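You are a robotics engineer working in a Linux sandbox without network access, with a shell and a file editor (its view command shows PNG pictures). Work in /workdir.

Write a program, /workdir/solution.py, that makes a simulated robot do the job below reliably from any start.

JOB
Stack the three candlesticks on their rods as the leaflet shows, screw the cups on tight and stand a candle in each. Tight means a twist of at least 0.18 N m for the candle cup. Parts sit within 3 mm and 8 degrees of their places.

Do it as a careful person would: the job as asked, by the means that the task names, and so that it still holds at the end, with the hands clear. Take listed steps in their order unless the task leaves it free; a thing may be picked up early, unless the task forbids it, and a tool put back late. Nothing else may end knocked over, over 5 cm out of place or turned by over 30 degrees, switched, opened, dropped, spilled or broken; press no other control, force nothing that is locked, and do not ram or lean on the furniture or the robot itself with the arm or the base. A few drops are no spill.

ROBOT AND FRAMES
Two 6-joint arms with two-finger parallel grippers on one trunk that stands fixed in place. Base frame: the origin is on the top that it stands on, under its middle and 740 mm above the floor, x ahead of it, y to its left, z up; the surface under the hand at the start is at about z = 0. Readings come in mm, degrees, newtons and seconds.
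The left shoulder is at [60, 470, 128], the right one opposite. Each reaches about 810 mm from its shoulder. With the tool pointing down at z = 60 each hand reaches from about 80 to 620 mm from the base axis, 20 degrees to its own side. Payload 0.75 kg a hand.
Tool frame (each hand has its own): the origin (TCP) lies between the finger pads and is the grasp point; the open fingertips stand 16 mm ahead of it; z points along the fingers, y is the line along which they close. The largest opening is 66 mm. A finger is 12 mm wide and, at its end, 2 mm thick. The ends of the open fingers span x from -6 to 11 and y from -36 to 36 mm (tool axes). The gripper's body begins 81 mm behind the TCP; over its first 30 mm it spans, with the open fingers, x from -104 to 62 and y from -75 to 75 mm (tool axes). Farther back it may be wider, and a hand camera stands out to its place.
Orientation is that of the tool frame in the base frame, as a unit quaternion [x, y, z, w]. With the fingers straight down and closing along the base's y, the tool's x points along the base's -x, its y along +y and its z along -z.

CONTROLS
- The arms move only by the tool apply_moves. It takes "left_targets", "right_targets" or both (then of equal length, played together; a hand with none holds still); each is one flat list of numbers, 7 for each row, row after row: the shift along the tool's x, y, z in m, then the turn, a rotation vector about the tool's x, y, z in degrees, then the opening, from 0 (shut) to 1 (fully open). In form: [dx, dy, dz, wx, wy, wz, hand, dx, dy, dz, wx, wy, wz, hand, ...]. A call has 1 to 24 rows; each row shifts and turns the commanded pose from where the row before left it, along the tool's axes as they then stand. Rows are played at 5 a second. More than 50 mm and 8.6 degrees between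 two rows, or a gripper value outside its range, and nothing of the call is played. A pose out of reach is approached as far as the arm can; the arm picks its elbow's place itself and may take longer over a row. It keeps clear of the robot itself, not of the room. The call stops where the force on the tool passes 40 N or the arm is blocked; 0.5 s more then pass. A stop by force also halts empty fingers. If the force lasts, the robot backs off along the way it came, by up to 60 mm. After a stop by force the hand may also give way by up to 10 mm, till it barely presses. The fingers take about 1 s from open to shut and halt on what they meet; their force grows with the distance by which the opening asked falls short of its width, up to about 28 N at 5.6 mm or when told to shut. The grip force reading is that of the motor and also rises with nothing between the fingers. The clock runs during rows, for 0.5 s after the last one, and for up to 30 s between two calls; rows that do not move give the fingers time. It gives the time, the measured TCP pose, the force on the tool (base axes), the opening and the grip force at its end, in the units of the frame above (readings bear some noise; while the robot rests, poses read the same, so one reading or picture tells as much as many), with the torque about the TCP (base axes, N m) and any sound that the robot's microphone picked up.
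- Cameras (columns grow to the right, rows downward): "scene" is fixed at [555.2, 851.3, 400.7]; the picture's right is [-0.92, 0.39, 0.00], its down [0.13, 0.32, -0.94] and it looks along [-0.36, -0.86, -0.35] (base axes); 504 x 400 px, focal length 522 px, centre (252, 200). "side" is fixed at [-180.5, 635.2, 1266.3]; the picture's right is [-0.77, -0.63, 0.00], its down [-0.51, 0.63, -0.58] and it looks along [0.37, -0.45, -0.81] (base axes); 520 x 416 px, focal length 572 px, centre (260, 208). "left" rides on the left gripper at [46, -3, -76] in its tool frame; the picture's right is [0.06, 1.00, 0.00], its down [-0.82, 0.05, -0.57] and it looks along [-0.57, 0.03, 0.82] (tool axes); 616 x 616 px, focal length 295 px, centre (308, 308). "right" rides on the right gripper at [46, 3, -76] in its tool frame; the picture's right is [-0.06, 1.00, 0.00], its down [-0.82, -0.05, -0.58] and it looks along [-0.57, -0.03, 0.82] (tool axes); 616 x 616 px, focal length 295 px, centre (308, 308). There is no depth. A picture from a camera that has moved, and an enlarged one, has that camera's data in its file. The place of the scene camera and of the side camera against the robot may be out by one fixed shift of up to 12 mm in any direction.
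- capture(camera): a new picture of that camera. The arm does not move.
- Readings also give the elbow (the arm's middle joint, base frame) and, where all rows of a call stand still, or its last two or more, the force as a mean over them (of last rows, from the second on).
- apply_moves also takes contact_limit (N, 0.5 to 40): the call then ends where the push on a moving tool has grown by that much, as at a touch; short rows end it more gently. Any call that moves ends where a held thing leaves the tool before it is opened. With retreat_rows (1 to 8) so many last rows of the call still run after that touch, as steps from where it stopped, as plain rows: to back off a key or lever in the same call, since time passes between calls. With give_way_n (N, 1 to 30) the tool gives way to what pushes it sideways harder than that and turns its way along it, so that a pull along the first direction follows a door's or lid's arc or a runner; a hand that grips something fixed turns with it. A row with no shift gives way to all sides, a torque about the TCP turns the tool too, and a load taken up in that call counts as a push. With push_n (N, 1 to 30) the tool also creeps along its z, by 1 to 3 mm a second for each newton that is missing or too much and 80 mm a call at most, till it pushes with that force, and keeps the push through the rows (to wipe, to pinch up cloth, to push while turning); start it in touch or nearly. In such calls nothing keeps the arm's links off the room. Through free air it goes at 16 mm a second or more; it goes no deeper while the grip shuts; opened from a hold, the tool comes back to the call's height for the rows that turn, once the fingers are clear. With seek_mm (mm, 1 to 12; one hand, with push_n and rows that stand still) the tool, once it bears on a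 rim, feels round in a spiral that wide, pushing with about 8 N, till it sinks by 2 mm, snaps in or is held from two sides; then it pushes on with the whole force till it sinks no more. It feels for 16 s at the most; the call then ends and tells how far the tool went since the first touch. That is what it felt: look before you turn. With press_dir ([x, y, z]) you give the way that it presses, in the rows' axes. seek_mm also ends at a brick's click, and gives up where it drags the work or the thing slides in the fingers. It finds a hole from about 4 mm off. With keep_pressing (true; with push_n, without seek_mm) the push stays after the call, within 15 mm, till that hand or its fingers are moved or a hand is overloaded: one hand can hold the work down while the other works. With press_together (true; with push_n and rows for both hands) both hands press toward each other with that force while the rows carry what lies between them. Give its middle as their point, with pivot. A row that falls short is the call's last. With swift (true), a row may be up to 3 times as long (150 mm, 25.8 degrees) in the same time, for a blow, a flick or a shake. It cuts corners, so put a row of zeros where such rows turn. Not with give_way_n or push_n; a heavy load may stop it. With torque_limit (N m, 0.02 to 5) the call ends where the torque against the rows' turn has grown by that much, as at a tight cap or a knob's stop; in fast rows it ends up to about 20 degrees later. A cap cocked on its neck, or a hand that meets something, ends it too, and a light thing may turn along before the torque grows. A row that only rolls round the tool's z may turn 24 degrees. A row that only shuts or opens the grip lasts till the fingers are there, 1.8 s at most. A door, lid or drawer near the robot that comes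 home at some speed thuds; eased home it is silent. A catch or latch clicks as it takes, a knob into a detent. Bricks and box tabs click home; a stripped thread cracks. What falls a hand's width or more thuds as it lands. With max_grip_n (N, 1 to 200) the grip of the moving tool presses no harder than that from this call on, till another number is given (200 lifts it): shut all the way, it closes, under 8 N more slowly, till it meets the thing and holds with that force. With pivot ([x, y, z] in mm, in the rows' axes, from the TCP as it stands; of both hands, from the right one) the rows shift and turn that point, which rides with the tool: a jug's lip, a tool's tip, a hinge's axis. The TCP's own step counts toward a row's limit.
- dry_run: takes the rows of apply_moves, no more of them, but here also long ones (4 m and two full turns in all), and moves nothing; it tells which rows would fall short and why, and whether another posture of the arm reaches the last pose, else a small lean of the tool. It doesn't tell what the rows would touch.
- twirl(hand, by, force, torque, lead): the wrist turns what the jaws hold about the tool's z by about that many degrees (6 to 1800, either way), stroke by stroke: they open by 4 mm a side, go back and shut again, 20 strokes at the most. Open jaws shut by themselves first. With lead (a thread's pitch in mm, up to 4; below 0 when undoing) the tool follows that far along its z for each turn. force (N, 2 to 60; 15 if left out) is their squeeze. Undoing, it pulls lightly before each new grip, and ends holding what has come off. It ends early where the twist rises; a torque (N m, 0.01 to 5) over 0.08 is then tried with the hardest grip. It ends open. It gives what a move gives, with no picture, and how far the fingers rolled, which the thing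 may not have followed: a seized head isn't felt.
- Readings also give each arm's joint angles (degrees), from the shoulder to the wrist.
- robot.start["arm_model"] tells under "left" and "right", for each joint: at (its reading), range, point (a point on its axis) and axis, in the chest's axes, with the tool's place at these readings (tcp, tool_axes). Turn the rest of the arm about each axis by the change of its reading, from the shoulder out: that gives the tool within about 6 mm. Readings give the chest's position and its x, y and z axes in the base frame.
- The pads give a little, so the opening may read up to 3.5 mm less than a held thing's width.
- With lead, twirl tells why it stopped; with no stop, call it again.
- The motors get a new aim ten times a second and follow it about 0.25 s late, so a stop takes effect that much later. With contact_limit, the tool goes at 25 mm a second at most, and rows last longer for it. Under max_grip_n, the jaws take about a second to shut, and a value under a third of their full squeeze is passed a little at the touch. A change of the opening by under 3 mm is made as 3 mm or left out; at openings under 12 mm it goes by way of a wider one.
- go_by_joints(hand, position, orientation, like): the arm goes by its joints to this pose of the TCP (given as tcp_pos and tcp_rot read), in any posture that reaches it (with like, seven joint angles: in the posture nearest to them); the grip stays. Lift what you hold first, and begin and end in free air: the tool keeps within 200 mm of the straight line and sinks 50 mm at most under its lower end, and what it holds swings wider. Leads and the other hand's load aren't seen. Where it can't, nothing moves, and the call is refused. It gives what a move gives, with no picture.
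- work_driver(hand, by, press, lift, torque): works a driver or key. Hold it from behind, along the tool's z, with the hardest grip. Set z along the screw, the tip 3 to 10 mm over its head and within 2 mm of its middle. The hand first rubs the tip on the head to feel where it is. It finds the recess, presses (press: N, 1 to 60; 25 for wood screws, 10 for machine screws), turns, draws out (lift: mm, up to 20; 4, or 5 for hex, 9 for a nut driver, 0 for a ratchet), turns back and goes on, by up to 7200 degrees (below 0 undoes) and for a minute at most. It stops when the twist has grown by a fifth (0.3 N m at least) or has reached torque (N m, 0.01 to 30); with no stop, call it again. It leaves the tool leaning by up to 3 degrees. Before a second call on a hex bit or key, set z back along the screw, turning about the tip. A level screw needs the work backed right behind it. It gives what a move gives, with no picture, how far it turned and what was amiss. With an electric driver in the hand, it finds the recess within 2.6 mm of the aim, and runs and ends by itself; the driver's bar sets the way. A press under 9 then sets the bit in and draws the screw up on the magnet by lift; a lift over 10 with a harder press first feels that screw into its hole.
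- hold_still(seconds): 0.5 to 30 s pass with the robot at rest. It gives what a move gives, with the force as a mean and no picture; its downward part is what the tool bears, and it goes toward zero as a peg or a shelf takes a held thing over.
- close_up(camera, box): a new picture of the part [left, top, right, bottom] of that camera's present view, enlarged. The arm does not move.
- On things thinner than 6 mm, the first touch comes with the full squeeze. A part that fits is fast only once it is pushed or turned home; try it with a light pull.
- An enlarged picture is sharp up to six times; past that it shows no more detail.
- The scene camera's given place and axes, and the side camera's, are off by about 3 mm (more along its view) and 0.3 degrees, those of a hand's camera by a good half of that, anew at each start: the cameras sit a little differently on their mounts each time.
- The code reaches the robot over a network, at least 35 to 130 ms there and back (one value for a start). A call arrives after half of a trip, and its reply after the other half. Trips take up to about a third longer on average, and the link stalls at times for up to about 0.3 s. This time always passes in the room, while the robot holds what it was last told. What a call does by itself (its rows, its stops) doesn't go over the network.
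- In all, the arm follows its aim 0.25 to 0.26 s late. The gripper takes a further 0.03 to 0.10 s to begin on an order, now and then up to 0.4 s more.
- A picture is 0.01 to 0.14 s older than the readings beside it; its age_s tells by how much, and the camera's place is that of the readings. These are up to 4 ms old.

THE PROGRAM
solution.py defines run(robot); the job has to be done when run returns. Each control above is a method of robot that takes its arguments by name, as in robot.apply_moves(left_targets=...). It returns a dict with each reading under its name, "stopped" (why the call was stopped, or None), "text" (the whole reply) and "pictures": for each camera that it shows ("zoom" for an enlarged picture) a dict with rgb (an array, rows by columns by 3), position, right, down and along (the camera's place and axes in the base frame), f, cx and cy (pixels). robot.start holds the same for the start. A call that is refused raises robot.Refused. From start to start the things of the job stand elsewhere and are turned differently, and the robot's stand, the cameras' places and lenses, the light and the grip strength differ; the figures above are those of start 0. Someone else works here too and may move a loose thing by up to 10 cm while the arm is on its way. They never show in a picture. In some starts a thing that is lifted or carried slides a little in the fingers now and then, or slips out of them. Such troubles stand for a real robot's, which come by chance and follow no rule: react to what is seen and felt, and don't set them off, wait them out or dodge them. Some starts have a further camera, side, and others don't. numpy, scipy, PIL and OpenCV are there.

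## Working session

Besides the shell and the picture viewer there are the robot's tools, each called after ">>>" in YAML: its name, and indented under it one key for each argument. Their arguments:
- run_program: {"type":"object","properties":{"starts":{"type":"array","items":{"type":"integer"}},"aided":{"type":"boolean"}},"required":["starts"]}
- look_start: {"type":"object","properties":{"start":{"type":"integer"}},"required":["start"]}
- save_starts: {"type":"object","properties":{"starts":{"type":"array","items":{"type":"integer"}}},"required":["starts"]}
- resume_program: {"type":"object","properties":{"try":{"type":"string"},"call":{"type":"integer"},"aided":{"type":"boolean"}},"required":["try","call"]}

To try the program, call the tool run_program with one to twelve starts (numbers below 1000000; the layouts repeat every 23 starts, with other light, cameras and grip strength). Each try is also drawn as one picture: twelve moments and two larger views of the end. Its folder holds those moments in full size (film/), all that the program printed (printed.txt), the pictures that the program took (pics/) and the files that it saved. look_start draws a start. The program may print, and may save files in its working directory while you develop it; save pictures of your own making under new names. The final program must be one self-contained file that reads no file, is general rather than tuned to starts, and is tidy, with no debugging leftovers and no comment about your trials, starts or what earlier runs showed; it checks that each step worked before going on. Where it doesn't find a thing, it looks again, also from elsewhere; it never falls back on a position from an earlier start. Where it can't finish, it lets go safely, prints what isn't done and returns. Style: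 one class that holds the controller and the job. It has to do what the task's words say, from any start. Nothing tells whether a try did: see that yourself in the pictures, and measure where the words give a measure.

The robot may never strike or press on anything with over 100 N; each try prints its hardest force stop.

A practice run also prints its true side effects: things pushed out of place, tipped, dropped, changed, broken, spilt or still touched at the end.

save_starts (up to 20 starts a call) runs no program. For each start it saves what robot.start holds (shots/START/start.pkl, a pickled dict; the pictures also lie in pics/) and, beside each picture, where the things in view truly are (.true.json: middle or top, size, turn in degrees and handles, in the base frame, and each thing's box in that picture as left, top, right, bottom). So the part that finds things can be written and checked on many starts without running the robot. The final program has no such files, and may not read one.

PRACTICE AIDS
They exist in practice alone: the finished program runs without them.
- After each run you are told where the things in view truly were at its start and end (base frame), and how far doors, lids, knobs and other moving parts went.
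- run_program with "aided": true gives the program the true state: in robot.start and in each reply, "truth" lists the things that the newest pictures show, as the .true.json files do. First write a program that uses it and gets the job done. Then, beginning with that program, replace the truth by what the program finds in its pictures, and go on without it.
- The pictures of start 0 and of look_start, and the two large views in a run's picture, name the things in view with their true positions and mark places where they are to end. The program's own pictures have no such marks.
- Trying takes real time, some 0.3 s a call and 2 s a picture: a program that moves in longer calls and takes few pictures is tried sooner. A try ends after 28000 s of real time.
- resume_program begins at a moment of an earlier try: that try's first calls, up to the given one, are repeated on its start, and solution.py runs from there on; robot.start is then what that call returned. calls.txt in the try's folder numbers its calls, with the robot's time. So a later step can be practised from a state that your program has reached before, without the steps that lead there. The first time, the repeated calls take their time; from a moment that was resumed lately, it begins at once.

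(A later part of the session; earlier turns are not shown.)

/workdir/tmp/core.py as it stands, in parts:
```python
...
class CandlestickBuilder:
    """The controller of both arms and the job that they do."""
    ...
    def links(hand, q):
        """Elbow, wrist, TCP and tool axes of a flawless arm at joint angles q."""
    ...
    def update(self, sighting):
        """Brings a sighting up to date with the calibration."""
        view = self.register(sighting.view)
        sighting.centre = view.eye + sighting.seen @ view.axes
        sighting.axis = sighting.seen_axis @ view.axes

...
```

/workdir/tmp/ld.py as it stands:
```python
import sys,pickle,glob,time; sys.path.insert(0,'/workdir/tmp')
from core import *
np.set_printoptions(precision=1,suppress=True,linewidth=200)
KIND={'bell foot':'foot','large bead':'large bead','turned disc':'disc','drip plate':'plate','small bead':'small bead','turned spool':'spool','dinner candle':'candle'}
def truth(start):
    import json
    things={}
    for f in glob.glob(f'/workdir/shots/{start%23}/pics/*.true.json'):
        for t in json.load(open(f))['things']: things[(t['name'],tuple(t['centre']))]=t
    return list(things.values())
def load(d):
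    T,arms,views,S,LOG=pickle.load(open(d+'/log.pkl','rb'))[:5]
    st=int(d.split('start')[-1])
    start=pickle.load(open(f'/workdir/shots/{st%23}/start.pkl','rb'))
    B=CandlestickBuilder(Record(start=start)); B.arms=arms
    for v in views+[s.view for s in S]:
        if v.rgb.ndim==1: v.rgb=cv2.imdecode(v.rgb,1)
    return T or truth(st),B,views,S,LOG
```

```bash
cd /workdir; cat runs/032_*/log.txt | grep TEXT | grep -v "joints allow a turn" | cut -d' ' -f2- | sed 's/[-0-9.]\+/N/g' | sort | uniq -c | sort -rn | head -20; for s in 97 105 112 100 98 110 93 103 107; do echo "== $s"; grep -h "SETBACK\|END\|DRAG\|STOP" runs/032_start$s/log.txt | grep -v "torque" | cut -c1-130 | head -32; done
```

```text
    739 TEXT hardest press of base, trunk or arm so far: N N
    730 TEXT stops so far: N, the hardest at N N
     13 TEXT the right upper arm leant on something, up to N N
      9 TEXT stops so far: N
      1 TEXT the right wrist leant on something, up to N N
      1 TEXT the right forearm leant on something, up to N N
== 97
311 DRAG [ 317.5 -114.9  130. ] [ -7.5 -13.    0. ] [ 315.2   72.   312.6  -28.   310.  -127.9]
553 SETBACK pick the left hand met something
774 SETBACK line_up a rod was not where it had been
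1150 END t=2017 cpu=151
== 105
993 SETBACK line_up a rod was not where it had been
1029 END t=1717 cpu=135
== 112
285 DRAG [314.   87.1 130. ] [ -3.9 -14.5   0. ] [ 310.1   72.6  311.7  -27.4  313.2 -127.4]
466 STOP apply_moves stopped in row 16 (right hand): the arm was blocked (hand on something outside)
469 SETBACK pick the right hand met something
481 STOP apply_moves stopped in row 18 (right hand): the force on the tool passed its limit at 41 N (the readings are from after t
484 SETBACK pick the right hand met something
937 SETBACK lose a cup was not where it had been
955 SETBACK line_up a rod was not where it had been
1176 SETBACK line_up a rod was not where it had been
1227 SETBACK pick the right hand met something
1235 SETBACK pick the right hand met something
1333 SETBACK lose a candle was not where it had been
1349 STOP apply_moves stopped in row 18 (right hand): the arm was blocked (upper arm on something outside)
1353 STOP apply_moves stopped in row 4 (right hand): the arm was blocked (upper arm on something outside)
1357 STOP apply_moves stopped in row 4 (right hand): the arm was blocked (upper arm on something outside)
1360 SETBACK go the right arm is blocked
1467 SETBACK pick the right hand met something
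1476 SETBACK pick the right hand met something
1504 SETBACK line_up a rod was not where it had been
1511 SETBACK lose a candle was not where it had been
1560 END t=2853 cpu=252
== 100
1020 SETBACK pick the right hand met something
1029 SETBACK pick the right hand met something
1084 SETBACK pick there is no way to come at a candle
1114 SETBACK line_up a rod was not where it had been
1157 END t=1942 cpu=165
== 98
469 SETBACK lose a disc was not where it had been
1003 SETBACK line_up a rod was not where it had been
1040 END t=1786 cpu=140
== 110
453 SETBACK line_up there is no way to bring a large bead to its rod
839 SETBACK pick there is no way to come at a cup
1041 SETBACK line_up a rod was not where it had been
1079 END t=1819 cpu=144
== 93
539 SETBACK pick the left hand met something
546 SETBACK pick the left hand met something
608 SETBACK pick the left hand met something
1066 END t=1834 cpu=134
== 103
286 DRAG [159.  -21.9 130. ] [30.  0.  0.] [ 189.   -21.9  256.5  -95.7  323.9 -169.6]
821 SETBACK move_one a cup is out of reach
821 SETBACK move_one a cup is out of reach
879 SETBACK move_one a cup is out of reach
879 SETBACK move_one a cup is out of reach
879 SETBACK move_one a cup is out of reach
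940 SETBACK move_one a cup is out of reach
940 SETBACK move_one a cup is out of reach
940 SETBACK move_one a cup is out of reach
940 SETBACK move_one a cup is out of reach
940 SETBACK move_one a cup is out of reach
940 SETBACK move_one a cup is out of reach
940 SETBACK move_one a cup is out of reach
940 SETBACK move_one a cup is out of reach
940 SETBACK move_one a cup is out of reach
940 SETBACK move_one a cup is out of reach
942 END t=1688 cpu=199
== 107
294 DRAG [422.9  19.1 130. ] [-20.   34.6   0. ] [402.9  53.7 306.8  26.  210.7  -1.7]
370 STOP apply_moves stopped in row 6 (right hand): the held thing left the tool
373 SETBACK lose a foot slipped out of the right hand
572 SETBACK go the left arm is blocked
585 SETBACK go the left arm is blocked
651 SETBACK go the left arm is blocked
664 SETBACK go the left arm is blocked
676 SETBACK go the left arm is blocked
743 SETBACK go the left arm is blocked
756 SETBACK go the left arm is blocked
769 SETBACK go the left arm is blocked
781 SETBACK go the left arm is blocked
794 SETBACK go the left arm is blocked
797 END t=1347 cpu=140
```

```bash
cd /workdir; grep -H "leant" runs/032_*/log.txt | cut -c1-150; for s in 97 105 112 100 98 110 93 103 107; do echo "== $s: $(grep 'hardest press' runs/032_start$s/log.txt | awk '{print $1,$(NF-1)}' | awk '$2!=p{printf "%s:%s ",$1,$2; p=$2}')"; done; cat runs/032_start112/printed.txt | head -40; ls runs/032_start112
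```

```text
runs/032_start112/log.txt:466 TEXT the right wrist leant on something, up to 41 N
runs/032_start112/log.txt:481 TEXT the right forearm leant on something, up to 5 N
runs/032_start112/log.txt:1349 TEXT the right upper arm leant on something, up to 45 N
runs/032_start112/log.txt:1350 TEXT the right upper arm leant on something, up to 9 N
runs/032_start112/log.txt:1351 TEXT the right upper arm leant on something, up to 16 N
runs/032_start112/log.txt:1352 TEXT the right upper arm leant on something, up to 21 N
runs/032_start112/log.txt:1353 TEXT the right upper arm leant on something, up to 47 N
runs/032_start112/log.txt:1354 TEXT the right upper arm leant on something, up to 38 N
runs/032_start112/log.txt:1355 TEXT the right upper arm leant on something, up to 16 N
runs/032_start112/log.txt:1356 TEXT the right upper arm leant on something, up to 23 N
runs/032_start112/log.txt:1357 TEXT the right upper arm leant on something, up to 47 N
runs/032_start112/log.txt:1358 TEXT the right upper arm leant on something, up to 25 N
runs/032_start112/log.txt:1359 TEXT the right upper arm leant on something, up to 14 N
runs/032_start112/log.txt:1360 TEXT the right upper arm leant on something, up to 8 N
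runs/032_start112/log.txt:1361 TEXT the right upper arm leant on something, up to 8 N
== 97: 
== 105: 
== 112: 466:41 1349:44 1353:46 1357:47 
== 100: 
== 98: 
== 110: 
== 93: 
== 103: 
== 107: 
Setback: the right hand met something.
Setback: the right hand met something.
Setback: a cup was not where it had been.
Setback: a rod was not where it had been.
Setback: a rod was not where it had been.
Setback: the right hand met something.
Setback: the right hand met something.
Setback: a candle was not where it had been.
Setback: the right arm is blocked.
Setback: the right hand met something.
Setback: the right hand met something.
Setback: a rod was not where it had been.
Setback: a candle was not where it had been.
calls.txt
ck_1045.pkl
ck_1128.pkl
ck_1148.pkl
ck_1164.pkl
ck_1190.pkl
ck_1217.pkl
ck_1227.pkl
ck_1235.pkl
ck_1360.pkl
ck_1467.pkl
ck_1476.pkl
ck_1493.pkl
ck_1517.pkl
ck_1534.pkl
ck_1560.pkl
ck_285.pkl
ck_305.pkl
ck_332.pkl
ck_356.pkl
ck_379.pkl
ck_404.pkl
ck_427.pkl
ck_453.pkl
ck_469.pkl
ck_484.pkl
ck_558.pkl
ck_582.pkl
ck_607.pkl
ck_628.pkl
ck_651.pkl
ck_672.pkl
ck_697.pkl
ck_717.pkl
ck_739.pkl
ck_828.pkl
ck_845.pkl
ck_934.pkl
ck_943.pkl
film
film.png
log.txt
map.png
pics
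printed.txt
solution.py
tiles
```

```bash
cd /workdir; grep -v "TEXT" runs/032_start112/log.txt | awk '$1>=455 && $1<=500' | cut -c1-220; echo ...; grep -v "TEXT" runs/032_start112/log.txt | awk '$1>=1160 && $1<=1560' | cut -c1-200
```

```text
457   inspect large bead REJECTED sc 0.28 col 0.53 at [124.7  13.1  19. ] d [-0.3 -0.3  1.7] tilt 84.7
458   inspect large bead OK sc 0.36 col 0.54 at [125.   13.1  19.4] d [-0.  -0.2  2.1] tilt 19.5
461   inspect large bead REJECTED sc 0.24 col 0.75 at [124.6  12.9  18.4] d [-0.4 -0.3 -1. ] tilt 12.8
462   inspect large bead OK sc 0.26 col 0.75 at [124.4  13.4  19.2] d [-0.6  0.2 -0.2] tilt 12.9
464   inspect large bead REJECTED sc 0.29 col 0.70 at [124.4  12.   20.2] d [ 0.  -1.4  1. ] tilt 8.9
465   inspect large bead OK sc 0.36 col 0.67 at [124.4  11.9  20.6] d [ 0.  -1.4  1.4] tilt 86.7
466 STOP apply_moves stopped in row 16 (right hand): the arm was blocked (hand on something outside)
469 SETBACK pick the right hand met something
469 MOVE large bead t=745 real=1392 cpu=121
469 pick right large bead [124.4  11.9  20.6] [ 0.9 -0.3  0.1] tilt -40
472   inspect large bead REJECTED sc 0.29 col 0.49 at [127.2  11.5  16.9] d [ 2.7 -0.4 -3.7] tilt 86.0
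473   inspect large bead OK sc 0.43 col 0.47 at [127.3  11.6  17.2] d [ 2.9 -0.4 -3.4] tilt 21.9
476   inspect large bead REJECTED sc 0.24 col 0.78 at [125.3  12.9  18.6] d [-2.   1.3  1.4] tilt 19.9
477   inspect large bead OK sc 0.25 col 0.78 at [125.4  12.9  18.7] d [-1.9  1.3  1.5] tilt 5.2
479   inspect large bead REJECTED sc 0.30 col 0.66 at [126.8  11.2  17.2] d [ 1.4 -1.7 -1.4] tilt 13.0
480   inspect large bead OK sc 0.45 col 0.66 at [126.8  11.3  17.9] d [ 1.5 -1.7 -0.8] tilt 81.1
481 STOP apply_moves stopped in row 18 (right hand): the force on the tool passed its limit at 41 N (the readings are from after the stop)
484 SETBACK pick the right hand met something
484 MOVE large bead t=779 real=1429 cpu=123
484 search ['large bead'] None
...
1162   adopt candle [ 430. -100.   20.] [-0. -1.  0.]  
1164   inspect candle OK sc 0.57 col 0.61 at [431.3 -99.4  21.1] d [1.3 0.6 1.1] tilt 88.3
1164 MOVE candle t=2142 real=3547 cpu=161
1164 pick right candle [431.3 -99.4  21.1] [ 0. -1.  0.] tilt 50
1167   inspect candle OK sc 0.54 col 0.42 at [ 433.  -101.1   20. ] d [ 1.6 -1.7 -1.1] tilt 88.6
1173   inspect candle OK sc 0.47 col 0.49 at [ 436.5 -101.8   68.4] d [ 0.  -0.5  0.1] tilt 87.6
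1173   load [16.2  0.  22.7] t 47.9 y -0.4
1173   gap 20.50
1176   inspect candle OK sc 0.40 col 0.39 at [331.9  85.5 203.2] d [-0.   0.2 -0. ] tilt 3.6
1176   load [16.1 -0.1 22.8] t 51.1 y -0.4
1176   inspect cup out of view
1176   inspect cup out of view
1176 SETBACK line_up a rod was not where it had been
1176 set_down right [220.  20.  49.] [0. 0. 1.]
1178   inspect candle OK sc 0.43 col 0.14 at [221.3  28.7 107.5] d [-0.1  0.8 -0. ] tilt 7.5
1178   load [15.7  0.1 23.5] t 48.7 y -0.5
1182   adopt candle [220.  20.  49.] [0. 0. 1.]  
1184   inspect candle OK sc 0.46 col 0.27 at [222.8  18.3  47.4] d [ 2.8 -1.7 -1.6] tilt 0.5
1187   inspect cup OK sc 0.43 col 0.82 at [345.8  72.7 137.6] d [4.9 4.3 2.1] tilt 0.0
1190   inspect cup OK sc 0.40 col 0.79 at [317.4 -23.5 192. ] d [4.3 3.4 1.5] tilt 0.0
1190 rods [array([345.8,  72.7, 130. ]), array([317.4, -23.5, 185. ]), array([ 285.4, -123.8,  130. ])]
1190 MOVE candle t=2201 real=3612 cpu=162
1190 pick left candle [222.8  18.3  47.4] [0. 0. 1.] tilt 20
1193   inspect candle OK sc 0.57 col 0.58 at [221.2  22.3  49.6] d [-1.6  4.   2.2] tilt 1.2
1199   inspect candle OK sc 0.43 col 0.25 at [219.4  25.5  93.9] d [ 0.2  0.9 -0.3] tilt 0.7
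1199   load [ 9.4  0.4 27.8] t 19.1 y -0.8
1199   gap 20.50
1201   inspect candle OK sc 0.37 col 0.35 at [359.1  59.3 204.7] d [-0.   0.1  0.1] tilt 0.3
1201   load [ 9.5  0.4 27.7] t 19.1 y -0.8
1202   inspect cup OK sc 0.36 col 0.86 at [346.1  72.7 137.5] d [0.3 0.  2. ] tilt 0.0
1209   lined [346.1  72.7 194. ] off [-0.4 -0.5  1.7]
1214   lower 17.53 sunk 15.85 off [  1.2  -1.6 -15.9] F [ 5.3 -5.7  3. ]
1217   inspect candle OK sc 0.41 col 0.60 at [346.1  72.2 178.2] d [-0.  -0.5  2.2] tilt 0.8
1217 MOVE candle t=2246 real=3660 cpu=163
1217 pick right candle [ 122.9 -359.8    9. ] [ 1.  -0.3 -0. ] tilt 75
1220   inspect candle OK sc 0.40 col 0.46 at [ 130.3 -364.3    8.9] d [ 7.4 -4.5 -0.1] tilt 91.8
1222   inspect candle OK sc 0.37 col 0.56 at [ 129.1 -364.2    8.9] d [-1.2  0.2 -0.1] tilt 91.0
1224 SHORT ar as the arm can: row 2 (row 2: the arm would meet the robot's body; short by 8.0 mm and 0.0 degrees)
1227 SETBACK pick the right hand met something
1227 MOVE candle t=2266 real=3675 cpu=166
1227 pick right candle [ 129.1 -364.2    9. ] [ 1.  -0.3 -0. ] tilt -75
1230   inspect candle OK sc 0.34 col 0.54 at [ 130.9 -364.1    9.3] d [1.9 0.  0.3] tilt 90.4
1232 SHORT ar as the arm can: row 2 (row 2: the arm would meet the robot's body; short by 8.0 mm and 0.0 degrees)
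1235 SETBACK pick the right hand met something
1235 MOVE candle t=2285 real=3688 cpu=170
1235 search ['candle'] None
1329   adopt candle [ 164.3 -235.9   21.4] [0. 1. 0.]  0.29
1329 pick right candle [ 164.3 -235.9   21.4] [0. 1. 0.] tilt 50
1332   inspect candle REJECTED sc 0.22 col 0.41 at [ 156.9 -244.6   14.5] d [-7.4 -8.7 -6.8] tilt 90.3
1333   inspect candle REJECTED sc 0.24 col 0.05 at [ 179.3 -223.8    5.6] d [ 15.   12.1 -15.7] tilt 89.3
1333 SETBACK lose a candle was not where it had been
1333 search ['candle'] [ 164.3 -235.9   21.4]
1349 STOP apply_moves stopped in row 18 (right hand): the arm was blocked (upper arm on something outside)
1353 STOP apply_moves stopped in row 4 (right hand): the arm was blocked (upper arm on something outside)
1357 STOP apply_moves stopped in row 4 (right hand): the arm was blocked (upper arm on something outside)
1360 SETBACK go the right arm is blocked
1360 MOVE candle t=2489 real=3870 cpu=203
1360 search ['candle'] None
1460 pick right candle [ 130.9 -364.1    9.3] [ 1.  -0.3 -0. ] tilt 75
1462   inspect candle OK sc 0.40 col 0.55 at [ 130.4 -364.5    9.1] d [-0.6 -0.4 -0.3] tilt 91.1
1464 SHORT ar as the arm can: row 2 (row 2: the arm would meet the robot's body; short by 7.0 mm and 0.0 degrees)
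1467 SETBACK pick the right hand met something
1467 MOVE candle t=2669 real=4043 cpu=240
1467 pick right candle [ 130.4 -364.5    9.1] [ 1.  -0.3 -0. ] tilt -90
1470   inspect candle OK sc 0.42 col 0.59 at [ 131.5 -364.6   10.1] d [ 1.1 -0.1  1. ] tilt 89.9
1473 SHORT ar as the arm can: row 2 (row 2: the arm would meet the robot's body; short by 4.0 mm and 0.0 degrees)
1476 SETBACK pick the right hand met something
1476 MOVE candle t=2690 real=4059 cpu=244
1476 pick right candle [ 131.5 -364.6   10.1] [ 1.  -0.3  0. ] tilt 90
1479   inspect candle OK sc 0.50 col 0.53 at [ 130.2 -364.2   10. ] d [-1.3  0.4 -0.1] tilt 90.4
1485   inspect candle OK sc 0.41 col 0.50 at [ 135.3 -345.8   57.3] d [-0.7 -0.3  0.1] tilt 92.4
1485   load [22.3 -0.5 14. ] t 92.1 y 0.8
1485   gap 20.50
1485 set_down right [ 420. -150.   20.] [ 0.7 -0.7  0. ]
1487   inspect candle OK sc 0.50 col 0.52 at [ 423.1 -147.1   48.6] d [0.1 0.  0.1] tilt 88.4
1487   load [22.3 -0.4 13.9] t 90.5 y 0.8
1491   adopt candle [ 420. -150.   20.] [ 0.7 -0.7  0. ]  
1493   inspect candle OK sc 0.54 col 0.57 at [ 421.  -149.2   20.8] d [1.  0.8 0.8] tilt 90.0
1493 MOVE candle t=2726 real=4092 cpu=248
1493 pick right candle [ 421.  -149.2   20.8] [ 0.7 -0.7 -0. ] tilt 50
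1495   inspect candle OK sc 0.49 col 0.42 at [ 422.5 -150.2   20.9] d [ 1.6 -1.   0.1] tilt 90.4
1501   inspect candle OK sc 0.44 col 0.48 at [ 420.1 -151.6   70.4] d [-0.4  0.1 -0.4] tilt 91.3
1501   load [17.5 -0.2 22.5] t 51.5 y -0.3
1501   gap 20.50
1504   inspect candle OK sc 0.42 col 0.56 at [304.8  -6.1 259.8] d [ 0.4 -0.6 -1.1] tilt 2.5
1504   load [18.8 -0.1 22.6] t 48.8 y -0.0
1504   inspect cup out of view
1504   inspect cup out of view
1504 SETBACK line_up a rod was not where it had been
1504 set_down right [220.  20.  49.] [0. 0. 1.]
1506   inspect candle OK sc 0.40 col 0.50 at [224.7  29.3 104. ] d [-0.   0.5 -0.2] tilt 4.4
1506   load [18.7 -0.1 23.1] t 48.9 y -0.2
1510   adopt candle [220.  20.  49.] [0. 0. 1.]  
1511   inspect candle out of view
1511   inspect candle out of view
1511 SETBACK lose a candle was not where it had been
1513   inspect cup OK sc 0.43 col 0.81 at [317.3 -23.  192.1] d [-0.1  0.6  1.6] tilt 0.0
1513 rods [array([346.1,  72.7, 130. ]), array([317.3, -23. , 185. ]), array([ 285.4, -123.8,  130. ])]
1513 search ['candle'] [220.  20.  49.]
1517   adopt candle [186.2  11.4  20.9] [0.9 0.5 0. ]  0.57
1517 MOVE candle t=2773 real=4168 cpu=250
1517 pick left candle [186.2  11.4  20.9] [0.9 0.5 0. ] tilt -50
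1519   inspect candle OK sc 0.49 col 0.46 at [187.7  13.5  18.4] d [ 1.5  2.1 -2.5] tilt 88.6
1525   inspect candle OK sc 0.39 col 0.42 at [181.2  22.8  61.4] d [-0.5 -0.7 -0.7] tilt 89.6
1525   load [-12.3   0.1  24.8] t -49.6 y 0.0
1525   gap 20.50
1525 set_down left [220. 230.  49.] [0. 0. 1.]
1528   inspect candle OK sc 0.48 col 0.57 at [218.6 230.9  74.8] d [ 0.1 -0.   0.1] tilt 0.2
1528   load [-12.3   0.1  24.7] t -49.5 y 0.1
1532   adopt candle [220. 230.  49.] [0. 0. 1.]  
1534   inspect candle OK sc 0.57 col 0.53 at [219.  229.5  47.5] d [-1.  -0.5 -1.5] tilt 0.2
1534 MOVE candle t=2808 real=4201 cpu=251
1534 pick left candle [219.  229.5  47.5] [0. 0. 1.] tilt 30
1536   inspect candle OK sc 0.48 col 0.36 at [219.4 230.2  48.5] d [0.4 0.7 1.1] tilt 1.1
1542   inspect candle OK sc 0.41 col 0.15 at [219.2 232.6  94.5] d [-0.4  0.8 -0.5] tilt 0.8
1542   load [11.9  0.1 27.2] t 28.8 y -0.1
1542   gap 20.50
1544   inspect candle OK sc 0.41 col 0.54 at [331.5 -37.5 257.5] d [-0.2  0.6  0.4] tilt 0.4
1544   load [12.3  0.1 26.5] t 28.3 y -0.2
1545   inspect cup OK sc 0.35 col 0.88 at [317.4 -23.1 192.8] d [ 0.1 -0.1  2.3] tilt 0.0
1548   lined [317.4 -23.1 249.3] off [-0.2  0.2  9.8]
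1555   lower 17.82 sunk 15.25 off [  0.7  -0.2 -15.2] F [ 2.4 -1.4  0.4]
1558   inspect candle OK sc 0.46 col 0.48 at [317.7 -22.8 234. ] d [0.3 0.2 3. ] tilt 1.3
1560 END t=2853 cpu=252
```

```bash
cd /workdir; grep -v "TEXT" runs/032_start112/log.txt | awk '$1>=828 && $1<=1130' | grep -v "inspect cup OK" | cut -c1-150; grep "inspect cup OK" runs/032_start112/log.txt | awk '$1>=828 && $1<=1130' | cut -c1-100 | awk 'NR%3==0'
```

```text
828 MOVE cup t=1466 real=2578 cpu=147
828 pick right cup [418.1  16.4  25.8] [0. 0. 1.] tilt 30
837   load [ 3.6 -0.1 12.5] t 29.7 y -0.2
837   gap 30.50
837 set_down right [ 450.  -110.    25.5] [0. 0. 1.]
839   load [ 3.5 -0.1 12.7] t 29.6 y -0.4
843   adopt cup [ 450.  -110.    25.5] [0. 0. 1.]  
845 MOVE cup t=1498 real=2630 cpu=148
845 pick right cup [ 450.5 -109.1   28. ] [0. 0. 1.] tilt 0
853   load [-0.2 -0.3 12.4] t -0.1 y 0.4
853   gap 30.50
855   load [-0.4 -0.3 12.6] t -0.3 y 0.7
856   inspect rod OK sc 0.33 col 1.00 at [317.5 -28.1 186.2] d [0.2 0.2 1.2] tilt 0.0
859   lined [318.  -27.9 201.5] off [0.2 0.  6.2]
862   twist to 165 0.08 T 0.02 gap 30.50 moved [-2.6 -0.6 -0.9]
863   load [-0.4 -0.2 12.8] t -0.3 y -0.4
866   twist to -163  T -0.03 gap 56.50 moved [1.1 0.4 0.5]
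876   twist to 165 0.08 T 0.03 gap 30.50 moved [-0.4  0.3 -0.9]
879   twist to -163  T -0.03 gap 56.50 moved [0.3 0.3 1.1]
889   twist to 165 0.08 T 0.04 gap 30.50 moved [-0.  -0.3 -1.4]
892   twist to -163  T -0.02 gap 56.50 moved [ 0.5  0.2 -1.9]
900   twist to 166 0.08 T 0.07 gap 30.50 moved [-0.5  0.7 -1.2]
903   twist to -163  T -0.01 gap 56.50 moved [ 0.9 -0.6 -0.9]
911 STOP apply_moves stopped in row 13 (right hand): the torque grew by the amount asked
911   twist to 159 0.08 T -0.16 gap 30.50 moved [-0.1  0.3 -1.5]
917   twist to -28  T 0.00 gap 56.50 moved [ 0.   0.1 -0.8]
926 STOP apply_moves stopped in row 8 (right hand): the torque grew by the amount asked
926   twist to -12 0.26 T -0.20 gap 30.50 moved [ 0.2 -0.2 -0.4]
927   twist to -8 1.00 T 0.41 gap 30.50 moved [ 0.1 -0.  -0.1]
934 MOVE cup t=1681 real=2985 cpu=150
934 pick right cup [ 340.9 -212.    25.6] [0. 0. 1.] tilt 30
936   inspect cup REJECTED sc 0.04 col 0.00 at [ 344.6 -208.9   18. ] d [ 3.7  3.2 -7.6] tilt 13.1
937   inspect cup REJECTED sc 0.07 col 0.00 at [ 346.7 -194.6   42. ] d [ 5.8 17.4 16.4] tilt 19.5
937 SETBACK lose a cup was not where it had been
937 search ['cup'] [ 340.9 -212.    25.6]
943   adopt cup [ 297.3 -294.9   28. ] [0. 0. 1.]  0.52
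943 MOVE cup t=1702 real=3003 cpu=152
943 pick right cup [ 297.3 -294.9   28. ] [0. 0. 1.] tilt 0
951   load [-0.1 -0.  11.8] t -0.3 y -0.5
951   gap 30.80
953   load [-0.   0.  11.8] t -0.2 y -0.5
954   inspect rod REJECTED sc 0.11 col 1.00 at [ 316.7 -124.7  132.8] d [-4.4  2.1  2.8] tilt 0.0
955   inspect rod REJECTED sc 0.13 col 1.00 at [ 316.2 -123.8  123.2] d [-4.9  3.  -6.8] tilt 0.0
955 SETBACK line_up a rod was not where it had been
955 set_down right [220.  -10.   25.5] [0. 0. 1.]
957   load [-0.1 -0.  11.9] t -0.2 y -0.4
961   adopt cup [220.  -10.   25.5] [0. 0. 1.]  
967   inspect cup REJECTED sc 0.06 col 0.36 at [320.6  76.  131.8] d [ 6.5  2.5 -3.7] tilt 0.0
973   inspect rod REJECTED sc 0.08 col 1.00 at [ 317.1 -121.3  129.6] d [-4.   5.4 -0.4] tilt 0.0
974   inspect rod REJECTED sc 0.16 col 1.00 at [ 310.9 -125.5  112.3] d [-10.2   1.2 -17.7] tilt 0.0
976   inspect rod REJECTED sc 0.09 col 1.00 at [ 315.1 -122.6  145.1] d [-6.   4.2 15.1] tilt 0.0
977   inspect rod REJECTED sc 0.10 col 1.00 at [ 317.5 -112.6  117.5] d [ -3.7  14.2 -12.5] tilt 0.0
980   inspect rod REJECTED sc 0.10 col 1.00 at [ 327.3 -126.3  128.8] d [ 6.1  0.5 -1.2] tilt 0.0
981   inspect rod REJECTED sc 0.16 col 1.00 at [ 328.2 -126.9  119.5] d [  7.1  -0.1 -10.5] tilt 0.0
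1045   inspect rod OK sc 0.35 col 1.00 at [ 284.7 -125.9  129.6] d [-1.  -0.8 -0.4] tilt 0.0
1045 rods [array([340.9,  68.4, 130. ]), array([313.1, -26.9, 185. ]), array([ 284.6, -126.2,  130. ])]
1045 MOVE cup t=1912 real=3166 cpu=156
1045 pick right cup [219.9 -10.3  25.5] [0. 0. 1.] tilt 0
1053   load [ 0.2 -0.1 11.3] t -0.3 y -0.1
1053   gap 30.50
1055   load [ 0.1 -0.  11.5] t -0.1 y -0.1
1056   inspect rod OK sc 0.42 col 1.00 at [ 284.1 -124.3  130.7] d [-0.4  1.9  0.7] tilt 0.0
1059   lined [ 284.3 -124.1  146.5] off [-0.3  0.1  3.3]
1061   twist to 166 0.08 T 0.06 gap 30.50 moved [ 0.   0.4 -0.6]
1062   load [ 0.1 -0.  11.3] t 0.3 y -0.1
1065   twist to -163  T -0.08 gap 56.50 moved [ 1.4 -1.1  0.6]
1073   twist to 166 0.08 T 0.05 gap 30.50 moved [-0.1  0.2 -1.2]
1076   twist to -163  T -0.01 gap 56.50 moved [ 0.9 -1.4  0.3]
1084   twist to 165 0.08 T 0.08 gap 30.50 moved [ 0.1 -0.1 -1.2]
1087   twist to -163  T -0.02 gap 56.50 moved [ 0.3 -0.4  0.4]
1096   twist to 165 0.08 T 0.01 gap 30.50 moved [-0.2  0.1 -1.1]
1099   twist to -163  T 0.01 gap 55.50 moved [ 1.1 -1.3  0.5]
1107 STOP apply_moves stopped in row 13 (right hand): the torque grew by the amount asked
1107   twist to 158 0.08 T -0.22 gap 30.50 moved [ 0.1  0.3 -1.2]
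1113   twist to -28  T -0.03 gap 56.50 moved [ 0.3  0.1 -0. ]
1120 STOP apply_moves stopped in row 5 (right hand): the torque grew by the amount asked
1120   twist to -20 0.26 T -0.17 gap 30.50 moved [ 0.2  0.1 -0.2]
1121   twist to -16 1.00 T 0.37 gap 30.50 moved [ 0.  -0.   0.1]
1128 MOVE candle t=2081 real=3491 cpu=157
1128 pick right candle [ 289.3 -219.8   49. ] [0. 0. 1.] tilt 20
1130   inspect candle OK sc 0.56 col 0.34 at [ 290.4 -221.3   47.8] d [ 1.1 -1.5 -1.2] tilt 0.7
837   inspect cup OK sc 0.41 col 0.64 at [419.7  15.7  76.8] d [ 0.1  0.  -0.3] tilt 0.3
847   inspect cup OK sc 0.51 col 0.84 at [ 449.5 -107.9   28.1] d [-1.   1.1  0.1] tilt 0.5
863   inspect cup OK sc 0.37 col 0.86 at [314.4 -29.3 197.2] d [ 0.2 -0.1 -0.2] tilt 0.6
893   inspect cup OK sc 0.42 col 0.81 at [312.3 -28.6 194.3] d [-0.7 -0.2 -1.3] tilt 0.0
934   inspect cup OK sc 0.42 col 0.87 at [312.1 -29.1 192.2] d [-0.6 -0.5  1.7] tilt 0.1
953   inspect cup OK sc 0.44 col 0.87 at [ 338.1 -112.5  159.2] d [-0.  -0.1  0. ] tilt 0.2
968   inspect cup OK sc 0.38 col 0.87 at [340.6  68.8 137.5] d [26.5 -4.7  2. ] tilt 0.0
1042   inspect cup OK sc 0.44 col 0.85 at [313.1 -26.9 193. ] d [0.1 1.9 2.5] tilt 0.0
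1055   inspect cup OK sc 0.39 col 0.86 at [ 306.7 -124.9  159.7] d [ 0.1  0.1 -0.1] tilt 0.4
1077   inspect cup OK sc 0.44 col 0.81 at [ 284.9 -124.   139.8] d [ 0.3  0.1 -1.4] tilt 0.0
1114   inspect cup OK sc 0.44 col 0.85 at [ 284.8 -124.5  136.5] d [-0.2 -0.5 -1.3] tilt 0.0
```

```bash
cd /workdir; grep -v "TEXT" runs/032_start97/log.txt | awk '$1>=735 && $1<=1100' | grep "MOVE\|twist\|SETB\|rods\|lined\|REJ\|pick" | grep -v "twist to -16[0-9]\|twist to -29"| cut -c1-130
```

```text
739   twist to 136 0.08 T -0.23 gap 30.40 moved [-0.3 -1.1 -0.5]
745   twist to -28  T -0.03 gap 56.30 moved [ 0.2 -0.1 -0.1]
754   twist to -9 0.26 T -0.11 gap 30.40 moved [ 0.6 -0.5 -0.7]
755   twist to -5 1.00 T 0.42 gap 30.40 moved [0. 0. 0.]
762 MOVE cup t=1265 real=2312 cpu=136
762 pick right cup [ 281.4 -320.2   25.6] [0. 0. 1.] tilt 0
773   inspect rod REJECTED sc 0.06 col 1.00 at [ 308.1 -135.6  136.4] d [-1.2 -6.4  6.4] tilt 0.0
774   inspect rod REJECTED sc 0.12 col 1.00 at [ 293.3 -125.1  143.3] d [-15.9   4.   13.3] tilt 0.0
774 SETBACK line_up a rod was not where it had been
787   inspect rod REJECTED sc 0.11 col 1.00 at [312.   73.6 146.1] d [-4.   2.1 16.1] tilt 0.0
788   inspect rod REJECTED sc 0.13 col 1.00 at [311.5  75.1 149.2] d [-4.4  3.6 19.2] tilt 0.0
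791   inspect rod REJECTED sc 0.13 col 1.00 at [317.7  69.6 135.2] d [ 1.7 -1.9  5.2] tilt 0.0
792   inspect rod REJECTED sc 0.09 col 1.00 at [312.7  63.9 104.8] d [ -3.2  -7.6 -25.2] tilt 0.0
796   inspect rod REJECTED sc 0.09 col 1.00 at [319.2  71.7 125.1] d [ 3.2  0.3 -4.9] tilt 0.0
797   inspect rod REJECTED sc 0.12 col 1.00 at [318.3  69.9 154.6] d [ 2.4 -1.6 24.6] tilt 0.0
860 rods [array([343.3,  52.7, 130. ]), array([309.2, -41.4, 185. ]), array([ 274.7, -137.7,  130. ])]
860 MOVE cup t=1471 real=2547 cpu=140
860 pick left cup [220.3  11.   25.3] [0. 0. 1.] tilt 0
879   lined [343.2  52.8 146.5] off [ 0.9 -0.8  1.7]
881   twist to 166 0.08 T 0.05 gap 30.50 moved [ 0.4  0.5 -0.2]
895   twist to 166 0.08 T 0.07 gap 30.40 moved [ 0.1  0.1 -1. ]
907   twist to 166 0.08 T 0.08 gap 30.20 moved [-0.4  1.  -1.2]
920   twist to 166 0.08 T 0.09 gap 30.40 moved [-0.1  0.2 -1. ]
931   twist to 166 0.08 T 0.03 gap 30.40 moved [-0.4  0.7 -1. ]
937   twist to -28  T -0.04 gap 56.40 moved [-0.1 -0.1  0.8]
945   twist to -5 0.26 T -0.22 gap 30.40 moved [-0.3 -0.3  0. ]
946   twist to -2 1.00 T 0.45 gap 30.40 moved [-0.1 -0.  -0. ]
953 MOVE cup t=1650 real=2914 cpu=142
953 pick left cup [130.8 -39.9  16.5] [-1.  -0.2 -0. ] tilt 115
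970   inspect cup REJECTED sc 0.28 col 0.84 at [232.2 199.5  25.3] d [ 2.2 -0.5 -0.7] tilt 91.7
971 MOVE cup t=1683 real=2947 cpu=145
971 pick right cup [232.  199.6  25. ] [-0. -1. -0.] tilt -40
990 MOVE cup t=1726 real=2987 cpu=147
990 pick right cup [ 419.2 -140.    26. ] [0. 0. 1.] tilt 0
1005   lined [ 275.5 -134.4  146.5] off [-0.2 -0.1  4.1]
1007   twist to 165 0.08 T 0.03 gap 31.20 moved [ 0.1 -0.1 -0.6]
1021   twist to 165 0.08 T 0.02 gap 31.20 moved [-0.5 -1.  -1.1]
1034   twist to 165 0.08 T 0.03 gap 31.10 moved [-0.2  0.2 -1.5]
1047   twist to 166 0.08 T 0.05 gap 31.00 moved [ 0.2  0.2 -1.3]
1058   twist to 163 0.08 T -0.11 gap 30.40 moved [-0.9  1.  -1.3]
1064   twist to -28  T -0.02 gap 56.40 moved [ 0.4 -0.4  0.1]
1071   twist to -6 0.26 T -0.26 gap 30.40 moved [ 1.3  0.9 -0.7]
1072   twist to -3 1.00 T 0.45 gap 30.40 moved [-0.  0. -0.]
1079 MOVE candle t=1904 real=3313 cpu=148
1079 pick right candle [ 351.4 -284.2   49. ] [0. 0. 1.] tilt 20
1097   lined [ 274.5 -133.9  193.7] off [-0.4  0.1  2.5]
```

```bash
cd /workdir; export OMP_NUM_THREADS=1; cat tmp/p4.py | head -30; cat > tmp/q1.py <<'E'
import sys,pickle; sys.path.insert(0,'/workdir/tmp')
from core import *
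np.set_printoptions(precision=1,suppress=True,linewidth=200)
def ck(p):
    B=CandlestickBuilder.__new__(CandlestickBuilder); n,d=pickle.load(open(p,'rb')); B.__dict__.update(d); return B
if __name__=='__main__':
  for n in (469,484,1360):
    B=ck('runs/032_start112/ck_%d.pkl'%n)
    a=B.arms['right']; print(n,np.degrees(a.aim),[x for x in B.links('right',a.aim)[:3]])
  print(np.array(B.fixtures)); print(B.mat)
E
python3 tmp/q1.py; ls runs/032_start112/film
```

```text
from ld import *
import os
def ck(f):
    n,d=pickle.load(open(f,'rb')); B=CandlestickBuilder.__new__(CandlestickBuilder); B.chosen=[];B.shunned=[]; B.__dict__.update(d)
    if not any(x[2]==2000 for x in B.fixtures): B.fixtures.append(prism(B.mat[:2] + turn(2, B.mat[6])[:2, 0] * (MAT_SIZE[0] / 2 + WALL_GAP + 200),2000, size=(400, 2000), yaw=B.mat[6]))
    return B
def plan(B,verbose=14):
    o=np.array([r.tip for r in B.rods]); lack=B.shortfall(o)
    if lack>3 and not B.rods[0].stack:
        rod,sh,t=B.plan_drag(o); print('  drag',lack,rod.tip,sh,B.shortfall(t),(t-o)[:,:2].ravel())
        for r,x in zip(B.rods,t): B.move_rod(r,x)
    for kind,nums in STEPS:
        for _ in range(12):
            rods=B.open_places(kind,nums)
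            if not rods: break
            outer=[r for r in rods if r is not B.rods[1]]
            part,rod,picking,fitting=B.next_move(kind,outer if outer and kind=='candle' else rods); c,key=B.cheapest(picking,fitting)
            txt='%s %s ax%s -> %s: %.1f %s'%(kind,part.centre.round(),part.axis,rod.tip.round(),c,key); spot=None
            if c>25:
                r=B.relay(part,picking,fitting); txt+=' relay %.1f %s %s %s'%r
                if r[0]+10<c: spot=r[2:]; c=r[0]
            if c>verbose or (spot and (part.axis[2]<.7)): print('   ',txt)
            if spot: part.centre,part.axis=spot; continue
            B.forget(part); rest=B.seat(kind,rod)[0]; rod.stack.append(Record(kind=kind,height=rest[2])); rod.top=rest[2]+HALF[kind]
if __name__=='__main__':
  for d in sys.argv[1:]:
    f=sorted(glob.glob(f'runs/{d}/ck_*.pkl'),key=lambda f:int(f.split('_')[-1][:-4]))[0]; B=ck(f); print(d,np.degrees(B.mat[6]),B.fixtures[-1][:2]); t=time.process_time(); plan(B,18); print(round(time.process_time()-t))
469 [ 67.   62.   36.9  55.7 123.1   7.9] [array([ 174.4, -200.5,  216.5]), array([290.3,  72.3, 170.3]), array([115.3,  13.8,  93.9])]
484 [57.6 36.4 95.1 80.7 77.8 92.6] [array([ 181.3, -279.2,  334. ]), array([301.8, -89.6, 135.1]), array([144.9,  22.7,  83.6])]
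1360 [ 56.7 -33.5 127.4  12.3  63.9 -31.9] [array([  -3.6, -566.7,  411.1]), array([ 160.9, -316.7,  390.5]), array([ 170.4, -232.6,  209.6])]
[[ 691.5   14.5  270.     0.   210.   150.    -1.6    0.6]
 [ 298.8 -388.7   41.     0.    87.5   20.    -3.1    0. ]
 [ 343.8 -856.2 2000.     0.   200.  1000.    -1.6    0. ]
 [ 580.  -700.   220.    18.     0.     0.     0.     0. ]
 [ 580.  -680.   220.    18.     0.     0.     0.     0. ]
 [ 600.  -680.   220.    18.     0.     0.     0.     0. ]
 [ 580.  -660.   220.    18.     0.     0.     0.     0. ]
 [ 600.  -660.   220.    18.     0.     0.     0.     0. ]
 [ 620.  -660.   220.    18.     0.     0.     0.     0. ]
 [ 580.  -640.   220.    18.     0.     0.     0.     0. ]
 [ 600.  -640.   220.    18.     0.     0.     0.     0. ]
 [ 620.  -640.   220.    18.     0.     0.     0.     0. ]
 [ 660.  -560.   220.    18.     0.     0.     0.     0. ]
 [ 680.  -560.   220.    18.     0.     0.     0.     0. ]
 [ 660.  -540.   220.    18.     0.     0.     0.     0. ]
 [ 680.  -540.   220.    18.     0.     0.     0.     0. ]
 [ 700.  -540.   220.    18.     0.     0.     0.     0. ]
 [ 640.  -520.   220.    18.     0.     0.     0.     0. ]
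 [ 660.  -520.   220.    18.     0.     0.     0.     0. ]
 [ 680.  -520.   220.    18.     0.     0.     0.     0. ]
 [ 700.  -520.   220.    18.     0.     0.     0.     0. ]
 [ 640.  -500.   220.    18.     0.     0.     0.     0. ]
 [ 660.  -500.   220.    18.     0.     0.     0.     0. ]
 [ 680.  -500.   220.    18.     0.     0.     0.     0. ]
 [ 660.   500.   220.    18.     0.     0.     0.     0. ]
 [ 680.   500.   220.    18.     0.     0.     0.     0. ]
 [ 660.   520.   220.    18.     0.     0.     0.     0. ]
 [ 680.   520.   220.    18.     0.     0.     0.     0. ]
 [  60.   470.    22.   105.     0.     0.     0.     0. ]
 [  60.   470.    85.    68.     0.     0.     0.     0. ]
 [  60.   470.   165.    55.     0.     0.     0.     0. ]
 [  60.  -470.    22.   105.     0.     0.     0.     0. ]
 [  60.  -470.    85.    68.     0.     0.     0.     0. ]
 [  60.  -470.   165.    55.     0.     0.     0.     0. ]
 [   0.     0.    50.    60.     0.     0.     0.     0. ]
 [   0.     0.   900.    32.     0.     0.     0.     0. ]]
[343.8 -16.2   9.    0.  450.  175.   -1.6   0. ]
00_0s.png
01_56s.png
02_148s.png
03_229s.png
04_396s.png
05_761s.png
06_944s.png
07_1292s.png
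08_1591s.png
09_1958s.png
10_2678s.png
11_2853s.png
```

View /workdir/runs/032_start112/film.png

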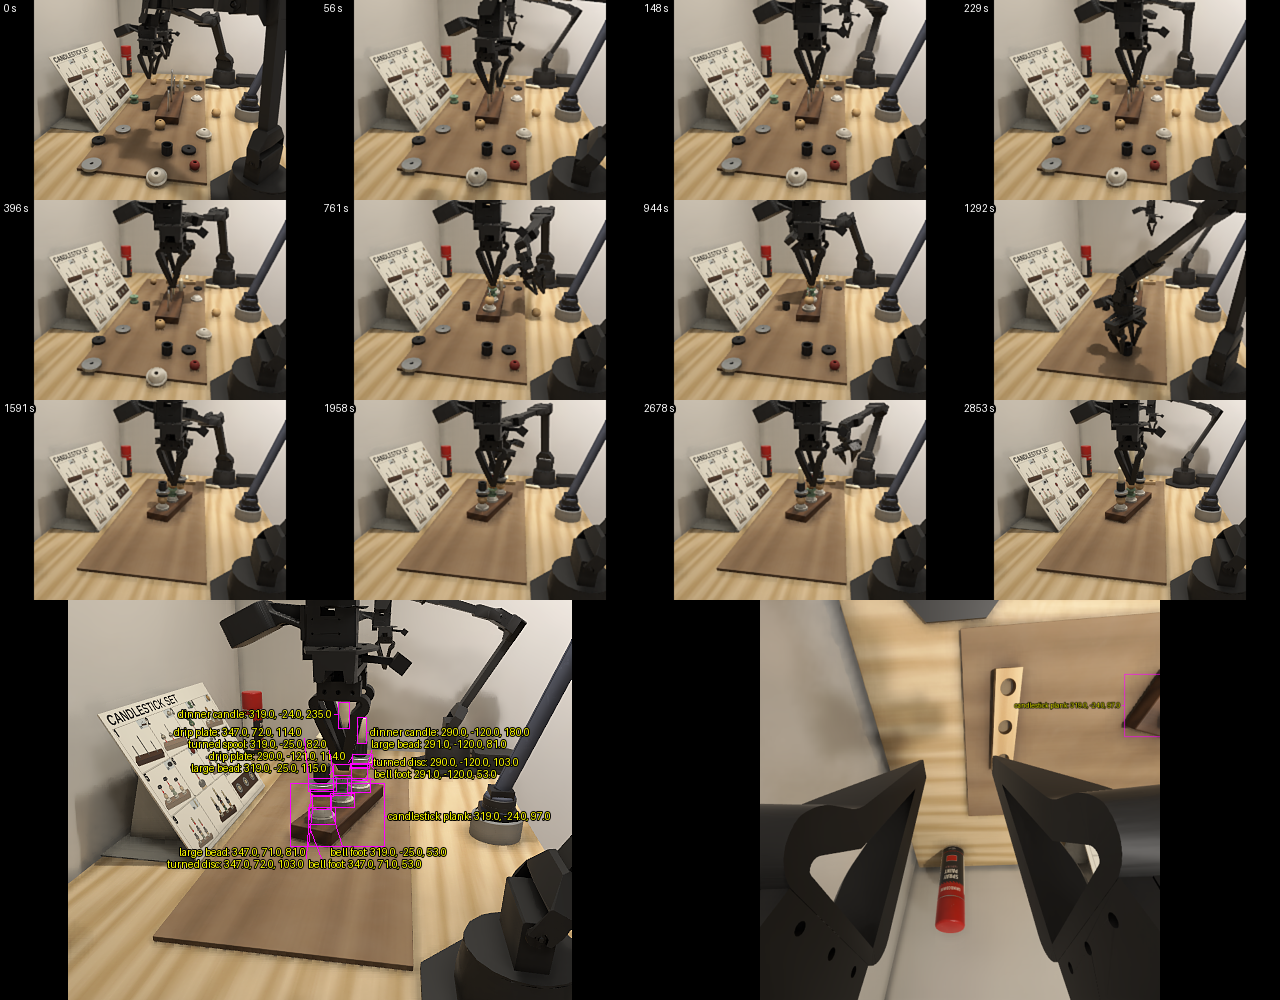

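```bash
cd /workdir; grep -v "TEXT" runs/032_start107/log.txt | awk '$1>=555 && $1<=680' | cut -c1-200 | head -40; for s in 97 100 93 110; do echo == $s; grep -v TEXT runs/032_start$s/log.txt | grep -B6 "SETBACK pick\|SETBACK line_up there" | grep -v "inspect\|MOVE"| cut -c1-170; done
```

```text
556   lower 32.50 sunk 32.09 off [ -0.6  -0.1 -32.1] F [1.1 0.4 5.8]
559   inspect disc OK sc 0.45 col 0.79 at [208.9   2.3 103.2] d [-0.6 -0.1  0.2] tilt 0.5
559 MOVE small bead t=869 real=1529 cpu=128
559 pick left small bead [189.6 449.2  10.4] [0. 0. 1.] tilt -40
561 SHORT r as the arm can: row 10 (row 10: the arm would meet the robot's body; short by 8.0 mm and 2.0 degrees)
565 SHORT r as the arm can: row 2 (row 2: the arm would meet the robot's body; short by 11.0 mm and 1.0 degrees)
569 SHORT r as the arm can: row 7 (row 7: the arm would meet the robot's body; short by 10.0 mm and 0.0 degrees)
572 SETBACK go the left arm is blocked
572 MOVE small bead t=893 real=1549 cpu=129
572 pick left small bead [189.6 449.2  10.4] [0. 0. 1.] tilt 30
574 SHORT r as the arm can: row 10 (row 10: the arm would meet the robot's body; short by 6.0 mm and 0.0 degrees)
578 SHORT r as the arm can: row 7 (row 7: the arm would meet the robot's body; short by 12.0 mm and 0.0 degrees)
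582 SHORT r as the arm can: row 7 (row 7: the arm would meet the robot's body; short by 13.0 mm and 0.0 degrees)
585 SETBACK go the left arm is blocked
585 MOVE small bead t=919 real=1573 cpu=130
585 search ['small bead'] None
638 pick left small bead [189.6 449.2  10.4] [0. 0. 1.] tilt -40
640 SHORT r as the arm can: row 10 (row 10: the arm would meet the robot's body; short by 9.0 mm and 3.0 degrees)
644 SHORT r as the arm can: row 2 (row 2: the arm would meet the robot's body; short by 12.0 mm and 1.0 degrees)
648 SHORT r as the arm can: row 2 (row 2: the arm would meet the robot's body; short by 14.0 mm and 1.0 degrees)
651 SETBACK go the left arm is blocked
651 MOVE small bead t=1055 real=1723 cpu=132
651 pick left small bead [189.6 449.2  10.4] [0. 0. 1.] tilt 30
653 SHORT r as the arm can: row 10 (row 10: the arm would meet the robot's body; short by 5.0 mm and 0.0 degrees)
657 SHORT r as the arm can: row 7 (row 7: the arm would meet the robot's body; short by 12.0 mm and 0.0 degrees)
661 SHORT r as the arm can: row 7 (row 7: the arm would meet the robot's body; short by 13.0 mm and 0.0 degrees)
664 SETBACK go the left arm is blocked
664 MOVE small bead t=1081 real=1748 cpu=133
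664 pick left small bead [189.6 449.2  10.4] [0. 0. 1.] tilt -40
665 SHORT r as the arm can: row 23 (row 23: the arm would meet the robot's body; short by 9.0 mm and 0.0 degrees)
669 SHORT r as the arm can: row 5 (row 5: the arm would meet the robot's body; short by 9.0 mm and 0.0 degrees)
673 SHORT r as the arm can: row 5 (row 5: the arm would meet the robot's body; short by 11.0 mm and 0.0 degrees)
676 SETBACK go the left arm is blocked
676 MOVE small bead t=1103 real=1768 cpu=134
676 search ['small bead'] None
== 97
542   lower 32.50 sunk 33.03 off [ -0.3   0.2 -33. ] F [1.1 0.2 5.5]
545 pick left disc [180.7 411.6  14.9] [0. 0. 1.] tilt 0
550 SHORT r as the arm can: row 3 (row 3: the arm would meet the robot's body; short by 3.0 mm and 0.0 degrees)
553 SETBACK pick the left hand met something
== 100
1011 pick right candle [ 119.7 -338.    13.9] [-1. -0.  0.] tilt -115
1017 SHORT ar as the arm can: row 2 (row 2: the arm would meet the robot's body; short by 5.0 mm and 0.0 degrees)
1020 SETBACK pick the right hand met something
1020 pick right candle [ 115.  -341.5   12.2] [-1.  -0.  -0.1] tilt 115
1026 SHORT ar as the arm can: row 2 (row 2: the arm would meet the robot's body; short by 3.0 mm and 0.0 degrees)
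1029 SETBACK pick the right hand met something
1029 search ['candle'] None
1081   adopt candle [ 547.9 -136.6   38.2] [-0.2 -0.5  0.9]  0.30
1081 pick right candle [ 547.9 -136.6   38.2] [-0.2 -0.5  0.9] tilt 20
1084 SETBACK pick there is no way to come at a candle
== 93
529   lower 32.50 sunk 31.39 off [ -0.1  -0.2 -31.4] F [-1.  -2.   8.6]
532 pick left small bead [215.7 399.4  12. ] [-0.1  1.   0.3] tilt 50
536 SHORT r as the arm can: row 4 (row 4: the arm would meet the robot's body; short by 3.0 mm and 0.0 degrees)
539 SETBACK pick the left hand met something
539 pick left small bead [213.9 400.1  12.6] [-0.1  1.   0.3] tilt -40
543 SHORT r as the arm can: row 3 (row 3: the arm would meet the robot's body; short by 5.0 mm and 0.0 degrees)
546 SETBACK pick the left hand met something
546 search ['small bead'] None
600 pick left small bead [213.6 400.6  12.1] [-0.1  1.   0.3] tilt 40
605 SHORT r as the arm can: row 2 (row 2: the arm would meet the robot's body; short by 6.0 mm and 0.0 degrees)
608 REFUSED go_by_joints it found no way there; nothing moved
608 SETBACK pick the left hand met something
== 110
444 pick left large bead [427.7 265.   25. ] [0. 0. 1.] tilt 20
453   load [3.7 0.1 5.1] t 18.6 y 0.1
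453   gap 35.00
453 SETBACK line_up there is no way to bring a large bead to its rod
--
828   twist to -18 1.00 T 0.46 gap 31.00 moved [-0.  -0.1  0. ]
835 pick right cup [125.1 -72.   16.6] [1. 0. 0.] tilt -75
839 SETBACK pick there is no way to come at a cup
```

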